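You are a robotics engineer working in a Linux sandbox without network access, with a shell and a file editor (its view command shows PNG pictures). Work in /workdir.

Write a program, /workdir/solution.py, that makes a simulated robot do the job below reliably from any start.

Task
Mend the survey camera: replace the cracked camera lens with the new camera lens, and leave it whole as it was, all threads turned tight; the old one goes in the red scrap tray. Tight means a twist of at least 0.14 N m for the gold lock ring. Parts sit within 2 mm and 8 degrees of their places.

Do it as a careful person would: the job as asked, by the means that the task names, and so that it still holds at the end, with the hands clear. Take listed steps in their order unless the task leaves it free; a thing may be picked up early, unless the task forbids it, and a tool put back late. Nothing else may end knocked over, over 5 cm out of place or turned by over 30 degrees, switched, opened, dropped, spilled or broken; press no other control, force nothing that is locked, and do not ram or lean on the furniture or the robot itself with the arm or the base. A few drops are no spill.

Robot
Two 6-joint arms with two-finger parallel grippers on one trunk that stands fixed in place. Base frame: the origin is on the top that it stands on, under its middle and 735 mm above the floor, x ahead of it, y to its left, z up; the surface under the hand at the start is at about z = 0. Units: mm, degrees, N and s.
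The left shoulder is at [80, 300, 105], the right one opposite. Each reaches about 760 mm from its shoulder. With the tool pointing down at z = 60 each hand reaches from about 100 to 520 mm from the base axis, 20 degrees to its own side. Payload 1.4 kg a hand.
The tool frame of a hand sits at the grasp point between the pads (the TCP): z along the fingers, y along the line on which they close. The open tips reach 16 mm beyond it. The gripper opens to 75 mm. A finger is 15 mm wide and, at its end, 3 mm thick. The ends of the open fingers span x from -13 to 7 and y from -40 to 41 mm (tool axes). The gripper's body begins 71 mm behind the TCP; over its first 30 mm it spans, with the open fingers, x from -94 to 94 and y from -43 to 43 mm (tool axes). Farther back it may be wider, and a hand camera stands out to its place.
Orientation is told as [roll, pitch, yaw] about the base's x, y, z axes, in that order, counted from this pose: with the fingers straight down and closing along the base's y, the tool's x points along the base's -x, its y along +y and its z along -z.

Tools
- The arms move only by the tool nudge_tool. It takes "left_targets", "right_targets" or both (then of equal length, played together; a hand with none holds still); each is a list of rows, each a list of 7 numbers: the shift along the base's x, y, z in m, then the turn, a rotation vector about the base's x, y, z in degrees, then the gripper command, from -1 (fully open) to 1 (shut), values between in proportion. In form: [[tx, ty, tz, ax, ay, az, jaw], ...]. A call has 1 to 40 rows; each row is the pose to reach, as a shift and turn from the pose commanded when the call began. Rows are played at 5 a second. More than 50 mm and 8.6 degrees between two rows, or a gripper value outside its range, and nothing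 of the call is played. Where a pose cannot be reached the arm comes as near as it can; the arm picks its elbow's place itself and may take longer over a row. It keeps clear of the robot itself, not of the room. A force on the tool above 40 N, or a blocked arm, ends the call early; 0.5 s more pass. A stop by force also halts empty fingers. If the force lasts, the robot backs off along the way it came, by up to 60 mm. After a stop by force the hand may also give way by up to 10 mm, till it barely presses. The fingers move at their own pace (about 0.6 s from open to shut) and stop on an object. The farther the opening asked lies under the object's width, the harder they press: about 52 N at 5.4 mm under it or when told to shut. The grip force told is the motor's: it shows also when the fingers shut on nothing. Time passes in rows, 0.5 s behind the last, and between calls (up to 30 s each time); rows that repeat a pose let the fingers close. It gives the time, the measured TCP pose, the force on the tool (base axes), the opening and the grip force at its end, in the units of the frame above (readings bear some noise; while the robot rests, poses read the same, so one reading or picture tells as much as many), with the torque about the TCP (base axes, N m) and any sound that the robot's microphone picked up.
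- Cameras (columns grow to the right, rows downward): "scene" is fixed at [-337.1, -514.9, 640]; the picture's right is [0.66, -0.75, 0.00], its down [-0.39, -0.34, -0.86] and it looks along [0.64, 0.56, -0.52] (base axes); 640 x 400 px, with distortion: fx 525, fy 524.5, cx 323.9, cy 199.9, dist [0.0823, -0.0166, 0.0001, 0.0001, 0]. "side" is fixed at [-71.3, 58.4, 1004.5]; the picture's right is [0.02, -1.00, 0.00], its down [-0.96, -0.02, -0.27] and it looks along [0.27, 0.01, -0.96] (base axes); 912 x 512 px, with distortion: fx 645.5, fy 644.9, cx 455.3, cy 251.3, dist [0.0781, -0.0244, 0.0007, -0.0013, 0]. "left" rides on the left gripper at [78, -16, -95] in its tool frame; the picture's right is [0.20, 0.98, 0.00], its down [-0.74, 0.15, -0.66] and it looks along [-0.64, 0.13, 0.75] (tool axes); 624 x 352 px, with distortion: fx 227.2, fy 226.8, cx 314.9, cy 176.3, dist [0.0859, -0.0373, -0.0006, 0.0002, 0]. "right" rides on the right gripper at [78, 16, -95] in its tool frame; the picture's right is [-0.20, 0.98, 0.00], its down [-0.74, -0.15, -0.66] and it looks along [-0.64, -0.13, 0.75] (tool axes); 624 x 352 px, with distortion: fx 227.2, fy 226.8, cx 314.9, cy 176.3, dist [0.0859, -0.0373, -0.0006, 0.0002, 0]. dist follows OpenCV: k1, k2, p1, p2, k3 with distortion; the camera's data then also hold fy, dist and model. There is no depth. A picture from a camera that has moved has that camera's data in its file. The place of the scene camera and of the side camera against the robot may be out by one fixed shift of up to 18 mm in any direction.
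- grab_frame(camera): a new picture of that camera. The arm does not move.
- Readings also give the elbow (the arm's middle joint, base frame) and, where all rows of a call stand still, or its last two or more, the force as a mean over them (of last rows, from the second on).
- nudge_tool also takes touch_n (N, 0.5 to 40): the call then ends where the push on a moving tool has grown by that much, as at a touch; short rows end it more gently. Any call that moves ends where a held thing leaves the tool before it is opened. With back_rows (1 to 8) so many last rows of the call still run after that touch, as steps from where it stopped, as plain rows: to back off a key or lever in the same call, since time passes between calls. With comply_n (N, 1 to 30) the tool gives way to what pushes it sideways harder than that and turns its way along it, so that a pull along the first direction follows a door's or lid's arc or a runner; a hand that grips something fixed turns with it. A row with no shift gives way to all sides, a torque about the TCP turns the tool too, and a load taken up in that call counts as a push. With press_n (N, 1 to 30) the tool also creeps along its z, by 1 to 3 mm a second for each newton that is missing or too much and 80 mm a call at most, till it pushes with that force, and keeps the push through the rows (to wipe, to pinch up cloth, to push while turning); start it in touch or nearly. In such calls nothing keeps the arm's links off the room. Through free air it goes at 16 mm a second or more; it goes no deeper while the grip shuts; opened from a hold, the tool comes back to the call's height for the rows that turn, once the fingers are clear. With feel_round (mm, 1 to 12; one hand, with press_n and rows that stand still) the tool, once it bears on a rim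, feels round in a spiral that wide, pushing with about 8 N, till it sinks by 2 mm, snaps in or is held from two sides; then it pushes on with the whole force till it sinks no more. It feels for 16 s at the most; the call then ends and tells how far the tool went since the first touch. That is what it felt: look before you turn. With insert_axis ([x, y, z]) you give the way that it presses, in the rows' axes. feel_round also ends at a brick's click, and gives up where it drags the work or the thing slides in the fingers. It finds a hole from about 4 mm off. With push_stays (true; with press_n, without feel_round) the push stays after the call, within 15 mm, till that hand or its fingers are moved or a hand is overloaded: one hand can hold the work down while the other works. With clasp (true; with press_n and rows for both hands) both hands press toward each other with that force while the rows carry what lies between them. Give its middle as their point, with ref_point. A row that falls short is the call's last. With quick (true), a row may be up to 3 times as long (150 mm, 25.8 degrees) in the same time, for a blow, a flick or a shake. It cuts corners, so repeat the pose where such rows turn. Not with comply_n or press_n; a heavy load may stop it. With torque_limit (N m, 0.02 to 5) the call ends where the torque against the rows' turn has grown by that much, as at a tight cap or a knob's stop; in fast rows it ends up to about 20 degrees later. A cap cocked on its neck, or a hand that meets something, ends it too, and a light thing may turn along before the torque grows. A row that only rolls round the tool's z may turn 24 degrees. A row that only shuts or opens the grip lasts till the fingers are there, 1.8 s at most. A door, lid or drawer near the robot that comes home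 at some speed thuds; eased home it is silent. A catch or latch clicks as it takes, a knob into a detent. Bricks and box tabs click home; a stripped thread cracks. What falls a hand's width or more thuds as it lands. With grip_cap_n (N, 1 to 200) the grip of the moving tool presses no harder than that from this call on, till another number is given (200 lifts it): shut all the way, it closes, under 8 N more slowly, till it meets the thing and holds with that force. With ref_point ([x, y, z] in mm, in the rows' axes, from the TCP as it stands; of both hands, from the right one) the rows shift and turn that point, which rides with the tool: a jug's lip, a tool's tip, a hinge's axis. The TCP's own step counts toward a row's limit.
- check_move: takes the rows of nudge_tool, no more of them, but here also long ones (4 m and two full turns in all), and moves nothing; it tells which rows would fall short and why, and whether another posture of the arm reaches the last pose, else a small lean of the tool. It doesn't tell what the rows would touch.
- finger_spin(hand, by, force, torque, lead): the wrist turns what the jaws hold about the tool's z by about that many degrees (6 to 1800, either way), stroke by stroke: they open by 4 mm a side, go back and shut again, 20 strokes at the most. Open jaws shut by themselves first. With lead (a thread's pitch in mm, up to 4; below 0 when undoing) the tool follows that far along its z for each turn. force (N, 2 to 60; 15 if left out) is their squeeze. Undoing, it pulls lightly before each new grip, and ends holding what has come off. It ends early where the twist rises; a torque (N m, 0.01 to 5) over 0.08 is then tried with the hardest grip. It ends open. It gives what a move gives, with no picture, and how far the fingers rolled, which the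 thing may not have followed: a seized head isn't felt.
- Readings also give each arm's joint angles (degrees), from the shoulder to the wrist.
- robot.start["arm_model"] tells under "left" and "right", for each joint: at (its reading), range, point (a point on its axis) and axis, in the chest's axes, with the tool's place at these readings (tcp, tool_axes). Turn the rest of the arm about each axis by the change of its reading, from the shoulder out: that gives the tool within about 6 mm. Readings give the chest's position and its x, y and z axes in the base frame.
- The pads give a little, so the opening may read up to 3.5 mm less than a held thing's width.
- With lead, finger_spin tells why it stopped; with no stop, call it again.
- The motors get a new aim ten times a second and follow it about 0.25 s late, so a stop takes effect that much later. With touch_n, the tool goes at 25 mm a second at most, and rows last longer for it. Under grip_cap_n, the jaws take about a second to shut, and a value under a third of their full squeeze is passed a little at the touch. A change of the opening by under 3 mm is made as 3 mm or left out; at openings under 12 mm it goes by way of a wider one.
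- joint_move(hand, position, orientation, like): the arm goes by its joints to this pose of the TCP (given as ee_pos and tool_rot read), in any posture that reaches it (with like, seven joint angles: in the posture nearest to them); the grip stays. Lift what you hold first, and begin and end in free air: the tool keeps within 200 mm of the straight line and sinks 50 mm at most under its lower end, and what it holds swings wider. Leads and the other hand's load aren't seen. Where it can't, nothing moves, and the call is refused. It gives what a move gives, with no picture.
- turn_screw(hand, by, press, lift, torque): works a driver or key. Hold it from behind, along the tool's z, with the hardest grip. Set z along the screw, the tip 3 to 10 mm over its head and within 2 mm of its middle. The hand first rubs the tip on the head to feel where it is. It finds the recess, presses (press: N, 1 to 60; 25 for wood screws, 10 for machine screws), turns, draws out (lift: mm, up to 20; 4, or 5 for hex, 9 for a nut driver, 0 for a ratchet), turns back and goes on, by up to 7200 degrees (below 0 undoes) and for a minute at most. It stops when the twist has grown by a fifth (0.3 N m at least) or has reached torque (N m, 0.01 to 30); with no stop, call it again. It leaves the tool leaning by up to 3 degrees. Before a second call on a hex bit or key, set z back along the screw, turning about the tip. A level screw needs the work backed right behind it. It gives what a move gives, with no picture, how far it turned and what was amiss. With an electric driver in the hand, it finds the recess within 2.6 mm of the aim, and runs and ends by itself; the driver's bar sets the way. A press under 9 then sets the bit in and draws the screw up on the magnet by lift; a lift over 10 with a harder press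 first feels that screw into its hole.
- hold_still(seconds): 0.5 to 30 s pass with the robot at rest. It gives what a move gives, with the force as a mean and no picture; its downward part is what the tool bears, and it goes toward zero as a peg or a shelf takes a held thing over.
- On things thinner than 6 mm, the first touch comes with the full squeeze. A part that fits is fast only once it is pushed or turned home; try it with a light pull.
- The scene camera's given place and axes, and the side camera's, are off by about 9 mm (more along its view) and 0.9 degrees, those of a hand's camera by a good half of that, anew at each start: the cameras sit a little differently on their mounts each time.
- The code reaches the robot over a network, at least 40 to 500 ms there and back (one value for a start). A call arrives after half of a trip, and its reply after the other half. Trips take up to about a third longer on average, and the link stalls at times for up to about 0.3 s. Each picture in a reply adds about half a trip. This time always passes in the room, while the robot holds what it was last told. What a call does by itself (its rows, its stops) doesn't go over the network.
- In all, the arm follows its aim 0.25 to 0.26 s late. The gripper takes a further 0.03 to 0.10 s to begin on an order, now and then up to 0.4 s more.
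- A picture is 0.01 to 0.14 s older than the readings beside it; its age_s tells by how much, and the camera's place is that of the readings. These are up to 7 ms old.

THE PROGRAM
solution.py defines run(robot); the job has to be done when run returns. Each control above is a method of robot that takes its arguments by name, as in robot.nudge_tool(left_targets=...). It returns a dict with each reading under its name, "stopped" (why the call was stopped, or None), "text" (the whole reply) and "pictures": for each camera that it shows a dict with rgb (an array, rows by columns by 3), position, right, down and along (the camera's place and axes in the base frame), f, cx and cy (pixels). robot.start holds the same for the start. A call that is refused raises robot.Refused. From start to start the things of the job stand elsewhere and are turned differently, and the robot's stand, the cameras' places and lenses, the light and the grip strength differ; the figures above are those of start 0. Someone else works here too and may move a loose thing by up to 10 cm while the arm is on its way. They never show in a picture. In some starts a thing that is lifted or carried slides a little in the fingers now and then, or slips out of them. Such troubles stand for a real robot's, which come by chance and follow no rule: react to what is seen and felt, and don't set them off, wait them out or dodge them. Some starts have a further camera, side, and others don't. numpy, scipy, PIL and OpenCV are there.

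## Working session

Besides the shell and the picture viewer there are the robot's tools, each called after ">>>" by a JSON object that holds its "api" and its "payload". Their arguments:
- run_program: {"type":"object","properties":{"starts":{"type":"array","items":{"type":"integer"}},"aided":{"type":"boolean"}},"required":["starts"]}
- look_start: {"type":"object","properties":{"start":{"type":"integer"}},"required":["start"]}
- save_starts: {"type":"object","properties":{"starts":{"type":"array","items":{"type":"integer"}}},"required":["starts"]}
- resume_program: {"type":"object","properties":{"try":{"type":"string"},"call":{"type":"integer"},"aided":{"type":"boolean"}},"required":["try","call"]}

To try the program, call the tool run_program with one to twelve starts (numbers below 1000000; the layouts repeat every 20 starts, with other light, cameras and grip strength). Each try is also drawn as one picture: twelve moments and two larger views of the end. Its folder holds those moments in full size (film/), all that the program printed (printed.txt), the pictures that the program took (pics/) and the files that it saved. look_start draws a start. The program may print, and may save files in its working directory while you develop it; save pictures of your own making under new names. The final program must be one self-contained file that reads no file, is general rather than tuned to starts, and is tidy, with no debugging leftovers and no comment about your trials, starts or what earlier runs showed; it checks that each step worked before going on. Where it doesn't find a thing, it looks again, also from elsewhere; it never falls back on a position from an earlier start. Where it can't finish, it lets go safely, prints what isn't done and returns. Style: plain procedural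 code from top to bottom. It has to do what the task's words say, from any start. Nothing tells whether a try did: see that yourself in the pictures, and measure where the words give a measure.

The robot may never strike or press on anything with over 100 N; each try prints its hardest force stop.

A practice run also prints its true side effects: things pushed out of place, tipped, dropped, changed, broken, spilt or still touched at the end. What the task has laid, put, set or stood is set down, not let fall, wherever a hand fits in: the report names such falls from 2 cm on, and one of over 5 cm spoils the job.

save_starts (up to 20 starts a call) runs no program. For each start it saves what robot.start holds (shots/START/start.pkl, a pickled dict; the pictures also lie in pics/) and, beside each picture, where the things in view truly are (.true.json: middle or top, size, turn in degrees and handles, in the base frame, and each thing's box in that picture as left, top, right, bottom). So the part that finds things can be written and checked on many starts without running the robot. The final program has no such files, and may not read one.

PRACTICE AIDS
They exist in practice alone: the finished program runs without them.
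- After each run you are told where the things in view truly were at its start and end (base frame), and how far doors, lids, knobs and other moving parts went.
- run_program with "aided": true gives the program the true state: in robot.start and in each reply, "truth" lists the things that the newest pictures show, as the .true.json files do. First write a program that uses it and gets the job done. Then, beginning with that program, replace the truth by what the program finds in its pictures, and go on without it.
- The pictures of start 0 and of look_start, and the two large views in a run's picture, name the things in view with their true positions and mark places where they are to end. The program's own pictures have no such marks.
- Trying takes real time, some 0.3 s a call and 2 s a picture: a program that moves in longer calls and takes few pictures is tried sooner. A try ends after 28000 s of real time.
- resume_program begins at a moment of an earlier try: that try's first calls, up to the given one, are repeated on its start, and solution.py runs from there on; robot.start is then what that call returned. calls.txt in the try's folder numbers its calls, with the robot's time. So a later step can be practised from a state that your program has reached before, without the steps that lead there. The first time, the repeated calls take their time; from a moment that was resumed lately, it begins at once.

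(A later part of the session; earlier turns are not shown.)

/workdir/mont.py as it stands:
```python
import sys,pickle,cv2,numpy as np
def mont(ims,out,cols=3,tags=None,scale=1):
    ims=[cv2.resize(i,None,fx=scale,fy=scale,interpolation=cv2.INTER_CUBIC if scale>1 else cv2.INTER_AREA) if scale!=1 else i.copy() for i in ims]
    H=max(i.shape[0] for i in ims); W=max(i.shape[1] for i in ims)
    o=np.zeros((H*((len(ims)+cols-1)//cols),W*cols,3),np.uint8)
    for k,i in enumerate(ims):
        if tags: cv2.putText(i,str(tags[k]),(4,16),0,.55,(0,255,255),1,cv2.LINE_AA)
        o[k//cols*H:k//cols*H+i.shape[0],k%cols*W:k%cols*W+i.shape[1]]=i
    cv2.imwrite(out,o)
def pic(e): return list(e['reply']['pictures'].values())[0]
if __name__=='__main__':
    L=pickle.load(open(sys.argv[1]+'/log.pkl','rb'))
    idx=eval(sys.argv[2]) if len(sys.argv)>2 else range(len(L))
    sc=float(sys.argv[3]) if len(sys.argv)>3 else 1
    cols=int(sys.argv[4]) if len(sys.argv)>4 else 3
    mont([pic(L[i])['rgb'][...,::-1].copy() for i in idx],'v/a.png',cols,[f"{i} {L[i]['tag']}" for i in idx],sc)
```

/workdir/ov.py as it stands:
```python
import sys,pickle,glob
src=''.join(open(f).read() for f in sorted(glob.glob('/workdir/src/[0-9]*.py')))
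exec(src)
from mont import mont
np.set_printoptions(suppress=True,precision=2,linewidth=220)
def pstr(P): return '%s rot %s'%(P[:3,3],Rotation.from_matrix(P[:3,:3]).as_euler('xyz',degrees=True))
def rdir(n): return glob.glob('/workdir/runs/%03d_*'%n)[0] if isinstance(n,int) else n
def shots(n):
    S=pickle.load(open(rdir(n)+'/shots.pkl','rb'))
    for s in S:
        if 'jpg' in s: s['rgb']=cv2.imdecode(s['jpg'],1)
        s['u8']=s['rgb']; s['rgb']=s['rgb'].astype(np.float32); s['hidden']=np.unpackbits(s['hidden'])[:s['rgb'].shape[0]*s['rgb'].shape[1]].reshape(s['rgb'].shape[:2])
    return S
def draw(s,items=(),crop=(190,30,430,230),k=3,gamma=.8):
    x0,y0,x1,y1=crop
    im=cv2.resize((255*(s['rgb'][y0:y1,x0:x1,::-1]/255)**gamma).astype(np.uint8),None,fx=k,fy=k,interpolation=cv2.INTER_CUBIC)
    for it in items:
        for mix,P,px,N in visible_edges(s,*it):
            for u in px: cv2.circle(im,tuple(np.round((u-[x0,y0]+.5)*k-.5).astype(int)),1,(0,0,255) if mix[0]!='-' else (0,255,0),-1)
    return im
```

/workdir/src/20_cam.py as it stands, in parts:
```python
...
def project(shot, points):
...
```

>>> {"api": "run_program", "payload": {"starts": [8,20,21,22,23,24,25,26,27,28,29,30], "aided": true}}

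```text
start 8: the program ran to its end; ended at 84 s after 64 calls; force stops 0; side effects: none; picture: runs/019_start8/film.png
truly, at the start (base frame, mm): new camera lens middle [269.0, 199.0, 20.0], turned 62.0 degrees; gold lock ring middle [380.0, 0.0, 79.0], turned -90.0 degrees; cracked camera lens middle [380.0, 0.0, 83.0], turned -90.0 degrees; optic scrap top [350.0, -235.0, 4.0], turned -94.0 degrees; red scrap tray middle [350.0, -235.0, 15.0], turned -94.0 degrees; leaflet middle [555.0, 46.0, 133.0], turned -97.0 degrees; red motor arm middle [720.0, -320.0, 25.0], turned 170.0 degrees; black cell carrier middle [620.0, -520.0, 49.0], turned -100.0 degrees
truly, at the end (base frame, mm): new camera lens middle [269.0, 199.0, 20.0], turned 62.0 degrees; gold lock ring middle [380.0, 0.0, 79.0], turned -90.0 degrees; cracked camera lens middle [380.0, 0.0, 83.0], turned -90.0 degrees; optic scrap top [350.0, -235.0, 4.0], turned -94.0 degrees; red scrap tray middle [350.0, -235.0, 15.0], turned -94.0 degrees; leaflet middle [555.0, 46.0, 133.0], turned -97.0 degrees; black cell carrier middle [620.0, -520.0, 49.0], turned -100.0 degrees
FAILED the camera in its vise could not be measured
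cpu 9 thread 0 setbacks ['the camera in its vise could not be m']

start 20: the program ran to its end; ended at 721 s after 382 calls; force stops 0; side effects: none; picture: runs/019_start20/film.png
truly, at the start (base frame, mm): new camera lens middle [150.0, 25.0, 20.0], turned 8.0 degrees; gold lock ring middle [230.0, 100.0, 79.0], turned -90.0 degrees; cracked camera lens middle [230.0, 100.0, 83.0], turned -90.0 degrees; optic scrap top [200.0, -135.0, 4.0], turned -94.0 degrees; black cell carrier middle [470.0, -420.0, 49.0], turned -100.0 degrees; leaflet middle [512.0, 142.0, 133.0], turned -90.0 degrees; red motor arm middle [570.0, -220.0, 25.0], turned 170.0 degrees; red scrap tray middle [200.0, -135.0, 15.0], turned -94.0 degrees
truly, at the end (base frame, mm): new camera lens middle [93.0, -23.0, 19.0], turned -41.0 degrees; gold lock ring middle [220.0, 479.0, 7.0], turned 178.0 degrees; cracked camera lens middle [194.0, -112.0, 24.0], turned 150.0 degrees; optic scrap top [200.0, -135.0, 4.0], turned -94.0 degrees; black cell carrier middle [470.0, -420.0, 49.0], turned -100.0 degrees; red scrap tray middle [200.0, -135.0, 15.0], turned -94.0 degrees; leaflet middle [512.0, 142.0, 133.0], turned -90.0 degrees; red motor arm middle [570.0, -220.0, 25.0], turned 170.0 degrees
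FAILED the new lens was not found
cpu 27 thread 1306 setbacks ["the new lens is not where it was') sh", 'stopped in row 6 (right hand): the he', "the new lens was not found')"]

start 21: the program ran to its end; ended at 655 s after 334 calls; force stops 0; side effects: none; picture: runs/019_start21/film.png
truly, at the start (base frame, mm): new camera lens middle [236.0, 198.0, 20.0], turned -1.0 degrees; gold lock ring middle [280.0, 50.0, 79.0], turned -90.0 degrees; cracked camera lens middle [280.0, 50.0, 83.0], turned -90.0 degrees; optic scrap top [250.0, -185.0, 4.0], turned -94.0 degrees; leaflet middle [490.0, 147.0, 133.0], turned -87.0 degrees; red scrap tray middle [250.0, -185.0, 15.0], turned -94.0 degrees; red motor arm middle [620.0, -270.0, 25.0], turned 170.0 degrees; black cell carrier middle [520.0, -470.0, 49.0], turned -100.0 degrees
truly, at the end (base frame, mm): new camera lens middle [236.0, 198.0, 20.0], turned -1.0 degrees; gold lock ring middle [299.0, 400.0, 7.0], turned -110.0 degrees; cracked camera lens middle [234.0, -184.0, 23.0], turned 80.0 degrees; optic scrap top [250.0, -185.0, 4.0], turned -94.0 degrees; red scrap tray middle [250.0, -185.0, 15.0], turned -94.0 degrees; black cell carrier middle [520.0, -470.0, 49.0], turned -100.0 degrees; leaflet middle [491.0, 146.0, 133.0], turned -87.0 degrees; red motor arm middle [620.0, -270.0, 25.0], turned 170.0 degrees
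FAILED the old lens was not found
cpu 23 thread 1305 setbacks ['stopped in row 4 (right hand): the he', "the old lens was not found')"]

start 22: the program ran to its end; ended at 614 s after 357 calls; force stops 0; side effects: none; picture: runs/019_start22/film.png
truly, at the start (base frame, mm): new camera lens middle [360.0, 117.0, 20.0], turned -19.0 degrees; gold lock ring middle [380.0, 0.0, 79.0], turned -90.0 degrees; cracked camera lens middle [380.0, 0.0, 83.0], turned -90.0 degrees; optic scrap top [350.0, -235.0, 4.0], turned -94.0 degrees; red scrap tray middle [350.0, -235.0, 15.0], turned -94.0 degrees; red motor arm middle [720.0, -320.0, 25.0], turned 170.0 degrees; black cell carrier middle [620.0, -520.0, 49.0], turned -100.0 degrees; leaflet middle [614.0, 3.0, 133.0], turned -96.0 degrees
truly, at the end (base frame, mm): new camera lens middle [380.0, 0.0, 83.0], turned -91.0 degrees; gold lock ring middle [380.0, 0.0, 79.0], turned -23.0 degrees; cracked camera lens middle [359.0, -236.0, 24.0], turned -119.0 degrees; optic scrap top [350.0, -235.0, 4.0], turned -94.0 degrees; red scrap tray middle [350.0, -235.0, 15.0], turned -94.0 degrees; black cell carrier middle [620.0, -520.0, 49.0], turned -100.0 degrees
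cpu 15 thread 17 setbacks []

start 23: the program ran to its end; ended at 683 s after 419 calls; force stops 0; side effects: none; picture: runs/019_start23/film.png
truly, at the start (base frame, mm): new camera lens middle [111.0, 144.0, 20.0], turned -161.0 degrees; gold lock ring middle [280.0, 100.0, 79.0], turned -90.0 degrees; cracked camera lens middle [280.0, 100.0, 83.0], turned -90.0 degrees; optic scrap top [250.0, -135.0, 4.0], turned -94.0 degrees; black cell carrier middle [520.0, -420.0, 49.0], turned -100.0 degrees; red motor arm middle [620.0, -220.0, 25.0], turned 170.0 degrees; red scrap tray middle [250.0, -135.0, 15.0], turned -94.0 degrees; leaflet middle [580.0, 92.0, 133.0], turned -86.0 degrees
truly, at the end (base frame, mm): new camera lens middle [280.0, 100.0, 83.0], turned -89.0 degrees; gold lock ring middle [280.0, 100.0, 79.0], turned 152.0 degrees; cracked camera lens middle [252.0, -111.0, 24.0], turned -110.0 degrees; optic scrap top [250.0, -135.0, 4.0], turned -94.0 degrees; black cell carrier middle [520.0, -420.0, 49.0], turned -100.0 degrees; red scrap tray middle [250.0, -135.0, 15.0], turned -94.0 degrees; red motor arm middle [620.0, -220.0, 25.0], turned 170.0 degrees
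cpu 20 thread -9 setbacks ["the new lens is not where it was') sh", "the new lens is turned another way')"]

start 24: the program ran to its end; ended at 706 s after 411 calls; force stops 0; side effects: none; picture: runs/019_start24/film.png
truly, at the start (base frame, mm): new camera lens middle [238.0, 47.0, 20.0], turned 61.0 degrees; gold lock ring middle [330.0, 0.0, 79.0], turned -90.0 degrees; cracked camera lens middle [330.0, 0.0, 83.0], turned -90.0 degrees; optic scrap top [300.0, -235.0, 4.0], turned -94.0 degrees; red scrap tray middle [300.0, -235.0, 15.0], turned -94.0 degrees; red motor arm middle [670.0, -320.0, 25.0], turned 170.0 degrees; black cell carrier middle [570.0, -520.0, 49.0], turned -100.0 degrees; leaflet middle [588.0, -41.0, 133.0], turned -106.0 degrees
truly, at the end (base frame, mm): new camera lens middle [330.0, 0.0, 83.0], turned -90.0 degrees; gold lock ring middle [330.0, 0.0, 79.0], turned 87.0 degrees; cracked camera lens middle [307.0, -237.0, 24.0], turned -120.0 degrees; optic scrap top [300.0, -235.0, 4.0], turned -94.0 degrees; red scrap tray middle [300.0, -235.0, 15.0], turned -94.0 degrees; black cell carrier middle [570.0, -520.0, 49.0], turned -100.0 degrees; red motor arm middle [670.0, -320.0, 25.0], turned 170.0 degrees
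cpu 16 thread 14 setbacks ["the ring is not where it was') share "]

start 25: the program ran to its end; ended at 596 s after 352 calls; force stops 0; side effects: none; picture: runs/019_start25/film.png
truly, at the start (base frame, mm): new camera lens middle [219.0, 158.0, 20.0], turned -130.0 degrees; gold lock ring middle [230.0, 0.0, 79.0], turned -90.0 degrees; cracked camera lens middle [230.0, 0.0, 83.0], turned -90.0 degrees; optic scrap top [200.0, -235.0, 4.0], turned -94.0 degrees; red motor arm middle [570.0, -320.0, 25.0], turned 170.0 degrees; red scrap tray middle [200.0, -235.0, 15.0], turned -94.0 degrees; black cell carrier middle [470.0, -520.0, 49.0], turned -100.0 degrees; leaflet middle [452.0, 8.0, 133.0], turned -94.0 degrees
truly, at the end (base frame, mm): new camera lens middle [230.0, 0.0, 83.0], turned -91.0 degrees; gold lock ring middle [230.0, 0.0, 79.0], turned 138.0 degrees; cracked camera lens middle [210.0, -214.0, 24.0], turned -110.0 degrees; optic scrap top [200.0, -235.0, 4.0], turned -94.0 degrees; red scrap tray middle [200.0, -235.0, 15.0], turned -94.0 degrees; black cell carrier middle [470.0, -520.0, 49.0], turned -100.0 degrees; red motor arm middle [570.0, -320.0, 25.0], turned 170.0 degrees
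cpu 14 thread 2 setbacks []

start 26: the program ran to its end; ended at 685 s after 379 calls; force stops 0; side effects: none; picture: runs/019_start26/film.png
truly, at the start (base frame, mm): new camera lens middle [316.0, 100.0, 20.0], turned 109.0 degrees; gold lock ring middle [280.0, -50.0, 79.0], turned -90.0 degrees; cracked camera lens middle [280.0, -50.0, 83.0], turned -90.0 degrees; optic scrap top [250.0, -285.0, 4.0], turned -94.0 degrees; red scrap tray middle [250.0, -285.0, 15.0], turned -94.0 degrees; red motor arm middle [620.0, -370.0, 25.0], turned 170.0 degrees; leaflet middle [555.0, 64.0, 133.0], turned -84.0 degrees; black cell carrier middle [520.0, -570.0, 49.0], turned -100.0 degrees
truly, at the end (base frame, mm): new camera lens middle [280.0, -50.0, 83.0], turned -89.0 degrees; gold lock ring middle [280.0, -50.0, 79.0], turned 140.0 degrees; cracked camera lens middle [258.0, -287.0, 24.0], turned -130.0 degrees; optic scrap top [250.0, -285.0, 4.0], turned -94.0 degrees; red scrap tray middle [250.0, -285.0, 15.0], turned -94.0 degrees; black cell carrier middle [520.0, -570.0, 49.0], turned -100.0 degrees; red motor arm middle [620.0, -370.0, 25.0], turned 170.0 degrees
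cpu 16 thread 16 setbacks ["the ring is not where it was') share "]

start 27: the program ran to its end; ended at 583 s after 366 calls; force stops 0; side effects: none; picture: runs/019_start27/film.png
truly, at the start (base frame, mm): new camera lens middle [205.0, 228.0, 20.0], turned -74.0 degrees; gold lock ring middle [230.0, 100.0, 79.0], turned -90.0 degrees; cracked camera lens middle [230.0, 100.0, 83.0], turned -90.0 degrees; optic scrap top [200.0, -135.0, 4.0], turned -94.0 degrees; black cell carrier middle [470.0, -420.0, 49.0], turned -100.0 degrees; red motor arm middle [570.0, -220.0, 25.0], turned 170.0 degrees; leaflet middle [478.0, 120.0, 133.0], turned -76.0 degrees; red scrap tray middle [200.0, -135.0, 15.0], turned -94.0 degrees
truly, at the end (base frame, mm): new camera lens middle [230.0, 100.0, 83.0], turned -90.0 degrees; gold lock ring middle [230.0, 100.0, 79.0], turned 80.0 degrees; cracked camera lens middle [194.0, -112.0, 24.0], turned 140.0 degrees; optic scrap top [200.0, -135.0, 4.0], turned -94.0 degrees; black cell carrier middle [470.0, -420.0, 49.0], turned -100.0 degrees; red scrap tray middle [200.0, -135.0, 15.0], turned -94.0 degrees; leaflet middle [478.0, 120.0, 133.0], turned -76.0 degrees; red motor arm middle [570.0, -220.0, 25.0], turned 170.0 degrees
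cpu 16 thread 16 setbacks ["the new lens is not where it was') sh"]

start 28: the program ran to its end; ended at 86 s after 64 calls; force stops 0; side effects: none; picture: runs/019_start28/film.png
truly, at the start (base frame, mm): new camera lens middle [269.0, 199.0, 20.0], turned 62.0 degrees; gold lock ring middle [380.0, 0.0, 79.0], turned -90.0 degrees; cracked camera lens middle [380.0, 0.0, 83.0], turned -90.0 degrees; optic scrap top [350.0, -235.0, 4.0], turned -94.0 degrees; red scrap tray middle [350.0, -235.0, 15.0], turned -94.0 degrees; leaflet middle [555.0, 46.0, 133.0], turned -97.0 degrees; red motor arm middle [720.0, -320.0, 25.0], turned 170.0 degrees; black cell carrier middle [620.0, -520.0, 49.0], turned -100.0 degrees
truly, at the end (base frame, mm): new camera lens middle [269.0, 199.0, 20.0], turned 62.0 degrees; gold lock ring middle [380.0, 0.0, 79.0], turned -90.0 degrees; cracked camera lens middle [380.0, 0.0, 83.0], turned -90.0 degrees; optic scrap top [350.0, -235.0, 4.0], turned -94.0 degrees; red scrap tray middle [350.0, -235.0, 15.0], turned -94.0 degrees; leaflet middle [555.0, 46.0, 133.0], turned -97.0 degrees; black cell carrier middle [620.0, -520.0, 49.0], turned -100.0 degrees
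FAILED the camera in its vise could not be measured
cpu 10 thread 0 setbacks ['the camera in its vise could not be m']

start 29: the program ran to its end; ended at 665 s after 362 calls; force stops 0; side effects: none; picture: runs/019_start29/film.png
truly, at the start (base frame, mm): new camera lens middle [265.0, 277.0, 20.0], turned 115.0 degrees; gold lock ring middle [230.0, 50.0, 79.0], turned -90.0 degrees; cracked camera lens middle [230.0, 50.0, 83.0], turned -90.0 degrees; optic scrap top [200.0, -185.0, 4.0], turned -94.0 degrees; red motor arm middle [570.0, -270.0, 25.0], turned 170.0 degrees; black cell carrier middle [470.0, -470.0, 49.0], turned -100.0 degrees; leaflet middle [492.0, 176.0, 133.0], turned -71.0 degrees; red scrap tray middle [200.0, -185.0, 15.0], turned -94.0 degrees
truly, at the end (base frame, mm): new camera lens middle [230.0, 50.0, 83.0], turned -91.0 degrees; gold lock ring middle [230.0, 50.0, 79.0], turned 159.0 degrees; cracked camera lens middle [191.0, -164.0, 24.0], turned 0.0 degrees; optic scrap top [200.0, -185.0, 4.0], turned -94.0 degrees; black cell carrier middle [470.0, -470.0, 49.0], turned -100.0 degrees; red scrap tray middle [200.0, -185.0, 15.0], turned -94.0 degrees; leaflet middle [492.0, 176.0, 133.0], turned -71.0 degrees; red motor arm middle [570.0, -270.0, 25.0], turned 170.0 degrees
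cpu 15 thread 16 setbacks []

start 30: the program ran to its end; ended at 678 s after 379 calls; force stops 0; side effects: none; picture: runs/019_start30/film.png
truly, at the start (base frame, mm): new camera lens middle [148.0, 182.0, 20.0], turned 124.0 degrees; gold lock ring middle [230.0, 0.0, 79.0], turned -90.0 degrees; cracked camera lens middle [230.0, 0.0, 83.0], turned -90.0 degrees; optic scrap top [200.0, -235.0, 4.0], turned -94.0 degrees; red motor arm middle [570.0, -320.0, 25.0], turned 170.0 degrees; red scrap tray middle [200.0, -235.0, 15.0], turned -94.0 degrees; black cell carrier middle [470.0, -520.0, 49.0], turned -100.0 degrees; leaflet middle [543.0, 70.0, 133.0], turned -92.0 degrees
truly, at the end (base frame, mm): new camera lens middle [230.0, 0.0, 83.0], turned -90.0 degrees; gold lock ring middle [230.0, 0.0, 79.0], turned 149.0 degrees; cracked camera lens middle [209.0, -214.0, 24.0], turned 170.0 degrees; optic scrap top [200.0, -235.0, 4.0], turned -94.0 degrees; red scrap tray middle [200.0, -235.0, 15.0], turned -94.0 degrees; black cell carrier middle [470.0, -520.0, 49.0], turned -100.0 degrees; red motor arm middle [570.0, -320.0, 25.0], turned 170.0 degrees
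cpu 15 thread -1 setbacks ["the new lens is turned another way')"]
```

```bash
cd /workdir; grep -v "\.move" runs/019_start8/log.txt | tail -42 | cut -c1-130 | head -30; python3 - <<'E'
from ov import *
S=shots('runs/019_start8')
print(len(S))
mont([draw(s,crop=(0,0,624,352),k=1) for s in S[6:12]],'v/a.png',3,list(range(6,12)))
E
grep -v "\.move" runs/019_start20/log.txt | grep -A5 -B4 "left the tool" | cut -c1-230; grep -v "\.move" runs/019_start21/log.txt | grep -A5 -B4 "left the tool" | cut -c1-230
```

```text
  25       look 9 right sure <[390.7  -2.7 142.3] y39.0 t24.3> jump (0.84, 0.12) F [-4.8 -3.1 -1.8] gap 75.0 gold[380, 0, 79] y-90
  25      -> shot
  25     view [488.3   -2.07]
  25       park right
  31       look 10 left UNSURE <[451.6  29.7 141. ] y-39.0 t24.4> jump (0.00, 0.00) F [-6.2  3.4 -3.2] gap 75.0 gold[380, 0, 79] y
  31      -> shot
  31     view [268.3   -2.07]
  34       look 11 left sure <[268.9  -5.2 137.3] y-60.0 t11.5> jump (0.72, 0.60) F [ 2.6 -4.1  1.4] gap 75.0 gold[380, 0, 79] y-9
  34      -> shot
  34   view [378.61  -1.8 ]
  37     look 12 left sure <[374.    3.7 143.3] y-41.2 t23.1> jump (1.80, 0.35) F [-1.6  1.4 -0.9] gap 75.0 gold[380, 0, 79] y-90 
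  37    -> shot
  37   find vise
  37     view [378.61  -1.8 ]
  40       look 13 left sure <[378.5  -0.8 141.4] y-39.4 t24.4> jump (1.21, 0.51) F [-0.7  1.2 -0.5] gap 75.0 gold[380, 0, 79] y-9
  40      -> shot
  40     view [390.   0.]
  43       look 14 left sure <[392.1  -2.7 140.3] y-39.0 t24.9> jump (1.68, 0.20) F [-4.   3.1 -1.4] gap 75.0 gold[380, 0, 79] y-9
  43      -> shot
  43     view [488.61  -1.8 ]
  46       look 15 left UNSURE <[451.   30.8 141.2] y-40.0 t24.0> jump (0.00, 0.00) F [-4.9  3.9 -1.5] gap 75.0 gold[380, 0, 79] y
  46      -> shot
  46     view [268.61  -1.8 ]
  49       look 16 left sure <[268.3  -5.4 136.4] y-61.0 t12.0> jump (1.68, 0.18) F [ 3.  -2.   1.7] gap 75.0 gold[380, 0, 79] y-9
  49      -> shot
  49   view [378.55  -1.8 ]
  52     look 17 left sure <[375.3   2.7 140.6] y-40.1 t22.8> jump (1.37, 0.28) F [-4.5  2.7 -1.5] gap 75.0 gold[380, 0, 79] y-90 
  52    -> shot
  52   find vise
  52     view [378.55  -1.8 ]
22
 226     look 34 right sure <[109.5  -8.6  61.4] y159.7 t23.8> jump (0.81, 0.16) F [ 0.2 -1.  -2.3] gap 28.7 gold[220, 479, 7] y178 t0 crack[194, -112, 24] y150 t0 new[106, -8, 40] y11 t0
 226     grip change [-1.1 -0.2  1.4 -0.   1.2 -0. ] 0.77
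 226   plan_carry new lens ([230.4  100.65  63.35]) 179.81 -> ((1, 3, 16), <[230.4 100.6  63.4] y179.8 t0.0>, True)
 227   put <[230.4 100.6  63.4] y179.8 t0.0>
 228     !! nudge_tool stopped in row 6 (right hand): the held thing left the tool; the commanded pose is now the measured one
 228     EXC put Setback('stopped in row 6 (right hand): the held thing left the tool; the commanded pose is now the measured one')
 228   recover
 229   find new lens
 229     view [102.66 -31.6 ]
 232       look 35 right sure <[123.8 -77.1 139.8] y121.0 t23.8> jump (2.35, 0.34) F [-1.6 -1.1 -1.4] gap 50.4 gold[220, 479, 7] y178 t0 crack[194, -112, 24] y150 t0 new[93, -23, 19] y-41 t103
 232      -> shot
 169   put <[ 260.7 -164.7    4. ] y159.5 t0.0>
 171     look 25 right sure <[ 255.8 -168.8  140.1] y29.6 t15.1> jump (1.71, 0.18) F [-0.1  1.   0.1] gap 28.3 gold[299, 400, 7] y-110 t0 crack[256, -168, 104] y-105 t1 new[236, 198, 20] y-1 t0
 171     grip change [-1.6  1.3  1.  -0.  -1.3 -0. ] 0.16
 171     aim <[ 260.7 -164.7    4. ] y159.5 t0.0> shot -> <[ 260.7 -164.7    4. ] y159.5 t0.0>
 172     !! nudge_tool stopped in row 4 (right hand): the held thing left the tool; the commanded pose is now the measured one
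 172     EXC put Setback('stopped in row 4 (right hand): the held thing left the tool; the commanded pose is now the measured one')
 172   recover
 176     slide right <[ 258.7 -165.8  100.6] y30.0 t16.3> 7 20 -> True
 176   find old lens
 176     view [ 260.4  -164.69]
 179       look 26 right sure <[ 258.2 -163.3  141. ] y20.4 t12.3> jump (0.38, 0.19) F [-2.3 -1.4 -2. ] gap 50.4 gold[299, 400, 7] y-110 t0 crack[234, -184, 23] y80 t103 new[236, 198, 20] y-1 t0
```

View /workdir/v/a.png

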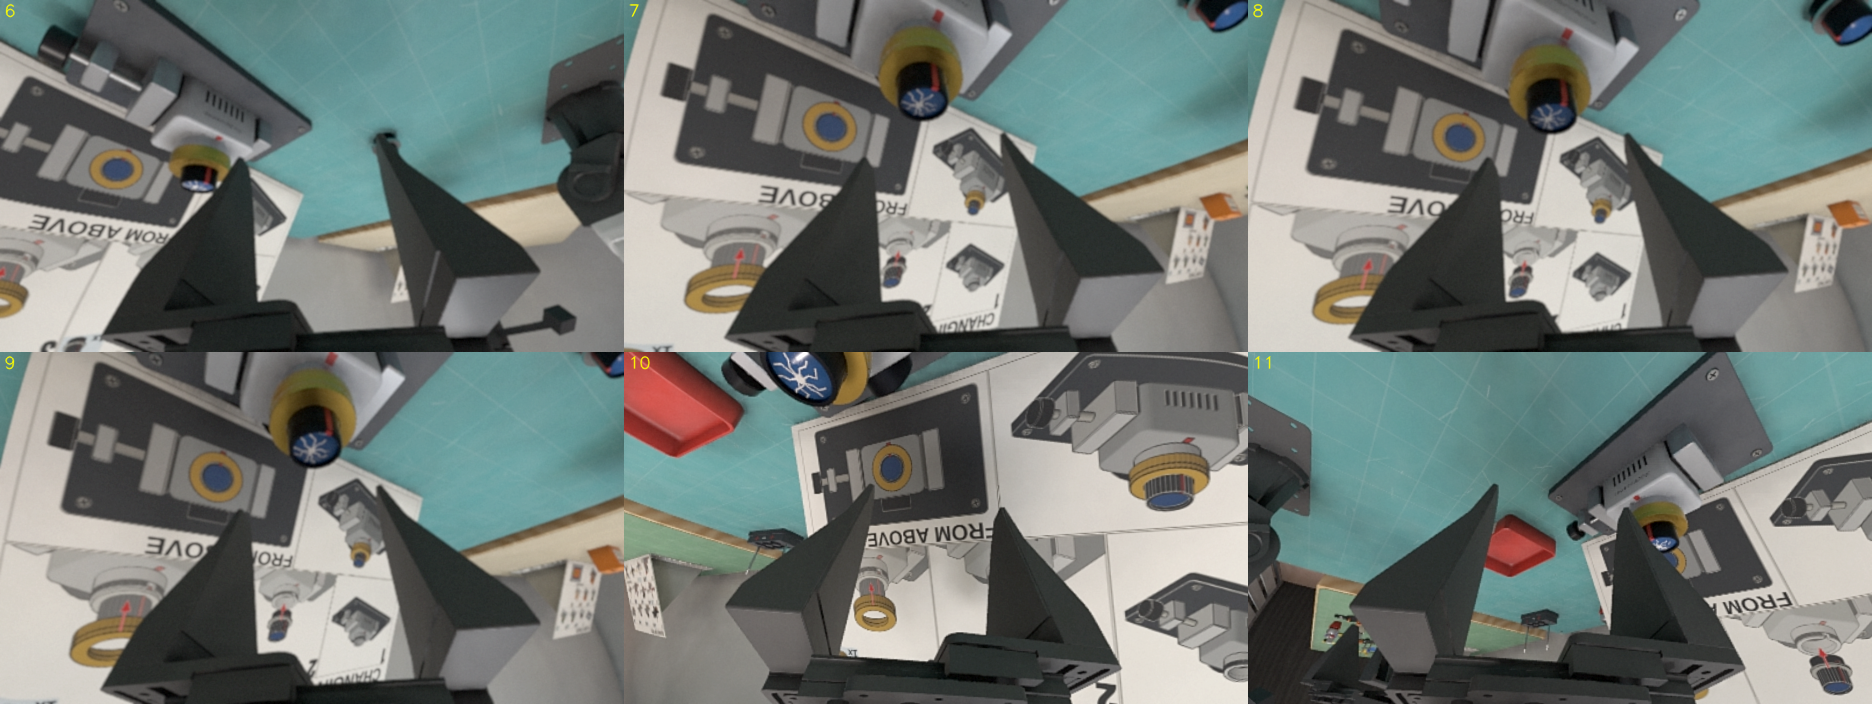

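```bash
cd /workdir; cat > t15.py <<'E'
from ov import *
ims=[];tags=[]
for r,n,a in(('runs/019_start20','new',35),('runs/019_start21','crack',26)):
    S=shots(r); k=0
    for i,s in list(enumerate(S))[a:]:
        o=[o for o in s['truth'] if o['name'].startswith(n)]
        if not o: continue
        c=np.array(o[0]['centre']); u=project(s,c)
        if 50<u[0]<570 and 50<u[1]<300 and norm(c-s['pose'][:3,3])<330 and k<4 and not s['hidden'][int(u[1]),int(u[0])]:
            u=u.astype(int); ims.append(draw(s,crop=(u[0]-45,u[1]-45,u[0]+45,u[1]+45),k=4)); tags.append('%s %d'%(r[-2:],i)); k+=1
            if k==1: print(o[0])
mont(ims,'v/a.png',4,tags)
E
python3 t15.py; ls runs/019_start22/film | head -20
```

```text
{'name': 'new camera lens', 'centre': [93.0, -23.0, 19.0], 'size': [39.0, 39.0, 39.0], 'yaw': -41.0, 'tilt': 103, 'foot_top_z': [-11.0, 49.0]}
{'name': 'cracked camera lens', 'centre': [234.0, -184.0, 23.0], 'size': [39.0, 39.0, 39.0], 'yaw': 80.0, 'tilt': 103, 'foot_top_z': [-5.0, 51.0]}
00_0s.png
01_28s.png
02_53s.png
03_82s.png
04_117s.png
05_151s.png
06_207s.png
07_258s.png
08_320s.png
09_399s.png
10_500s.png
11_614s.png
```

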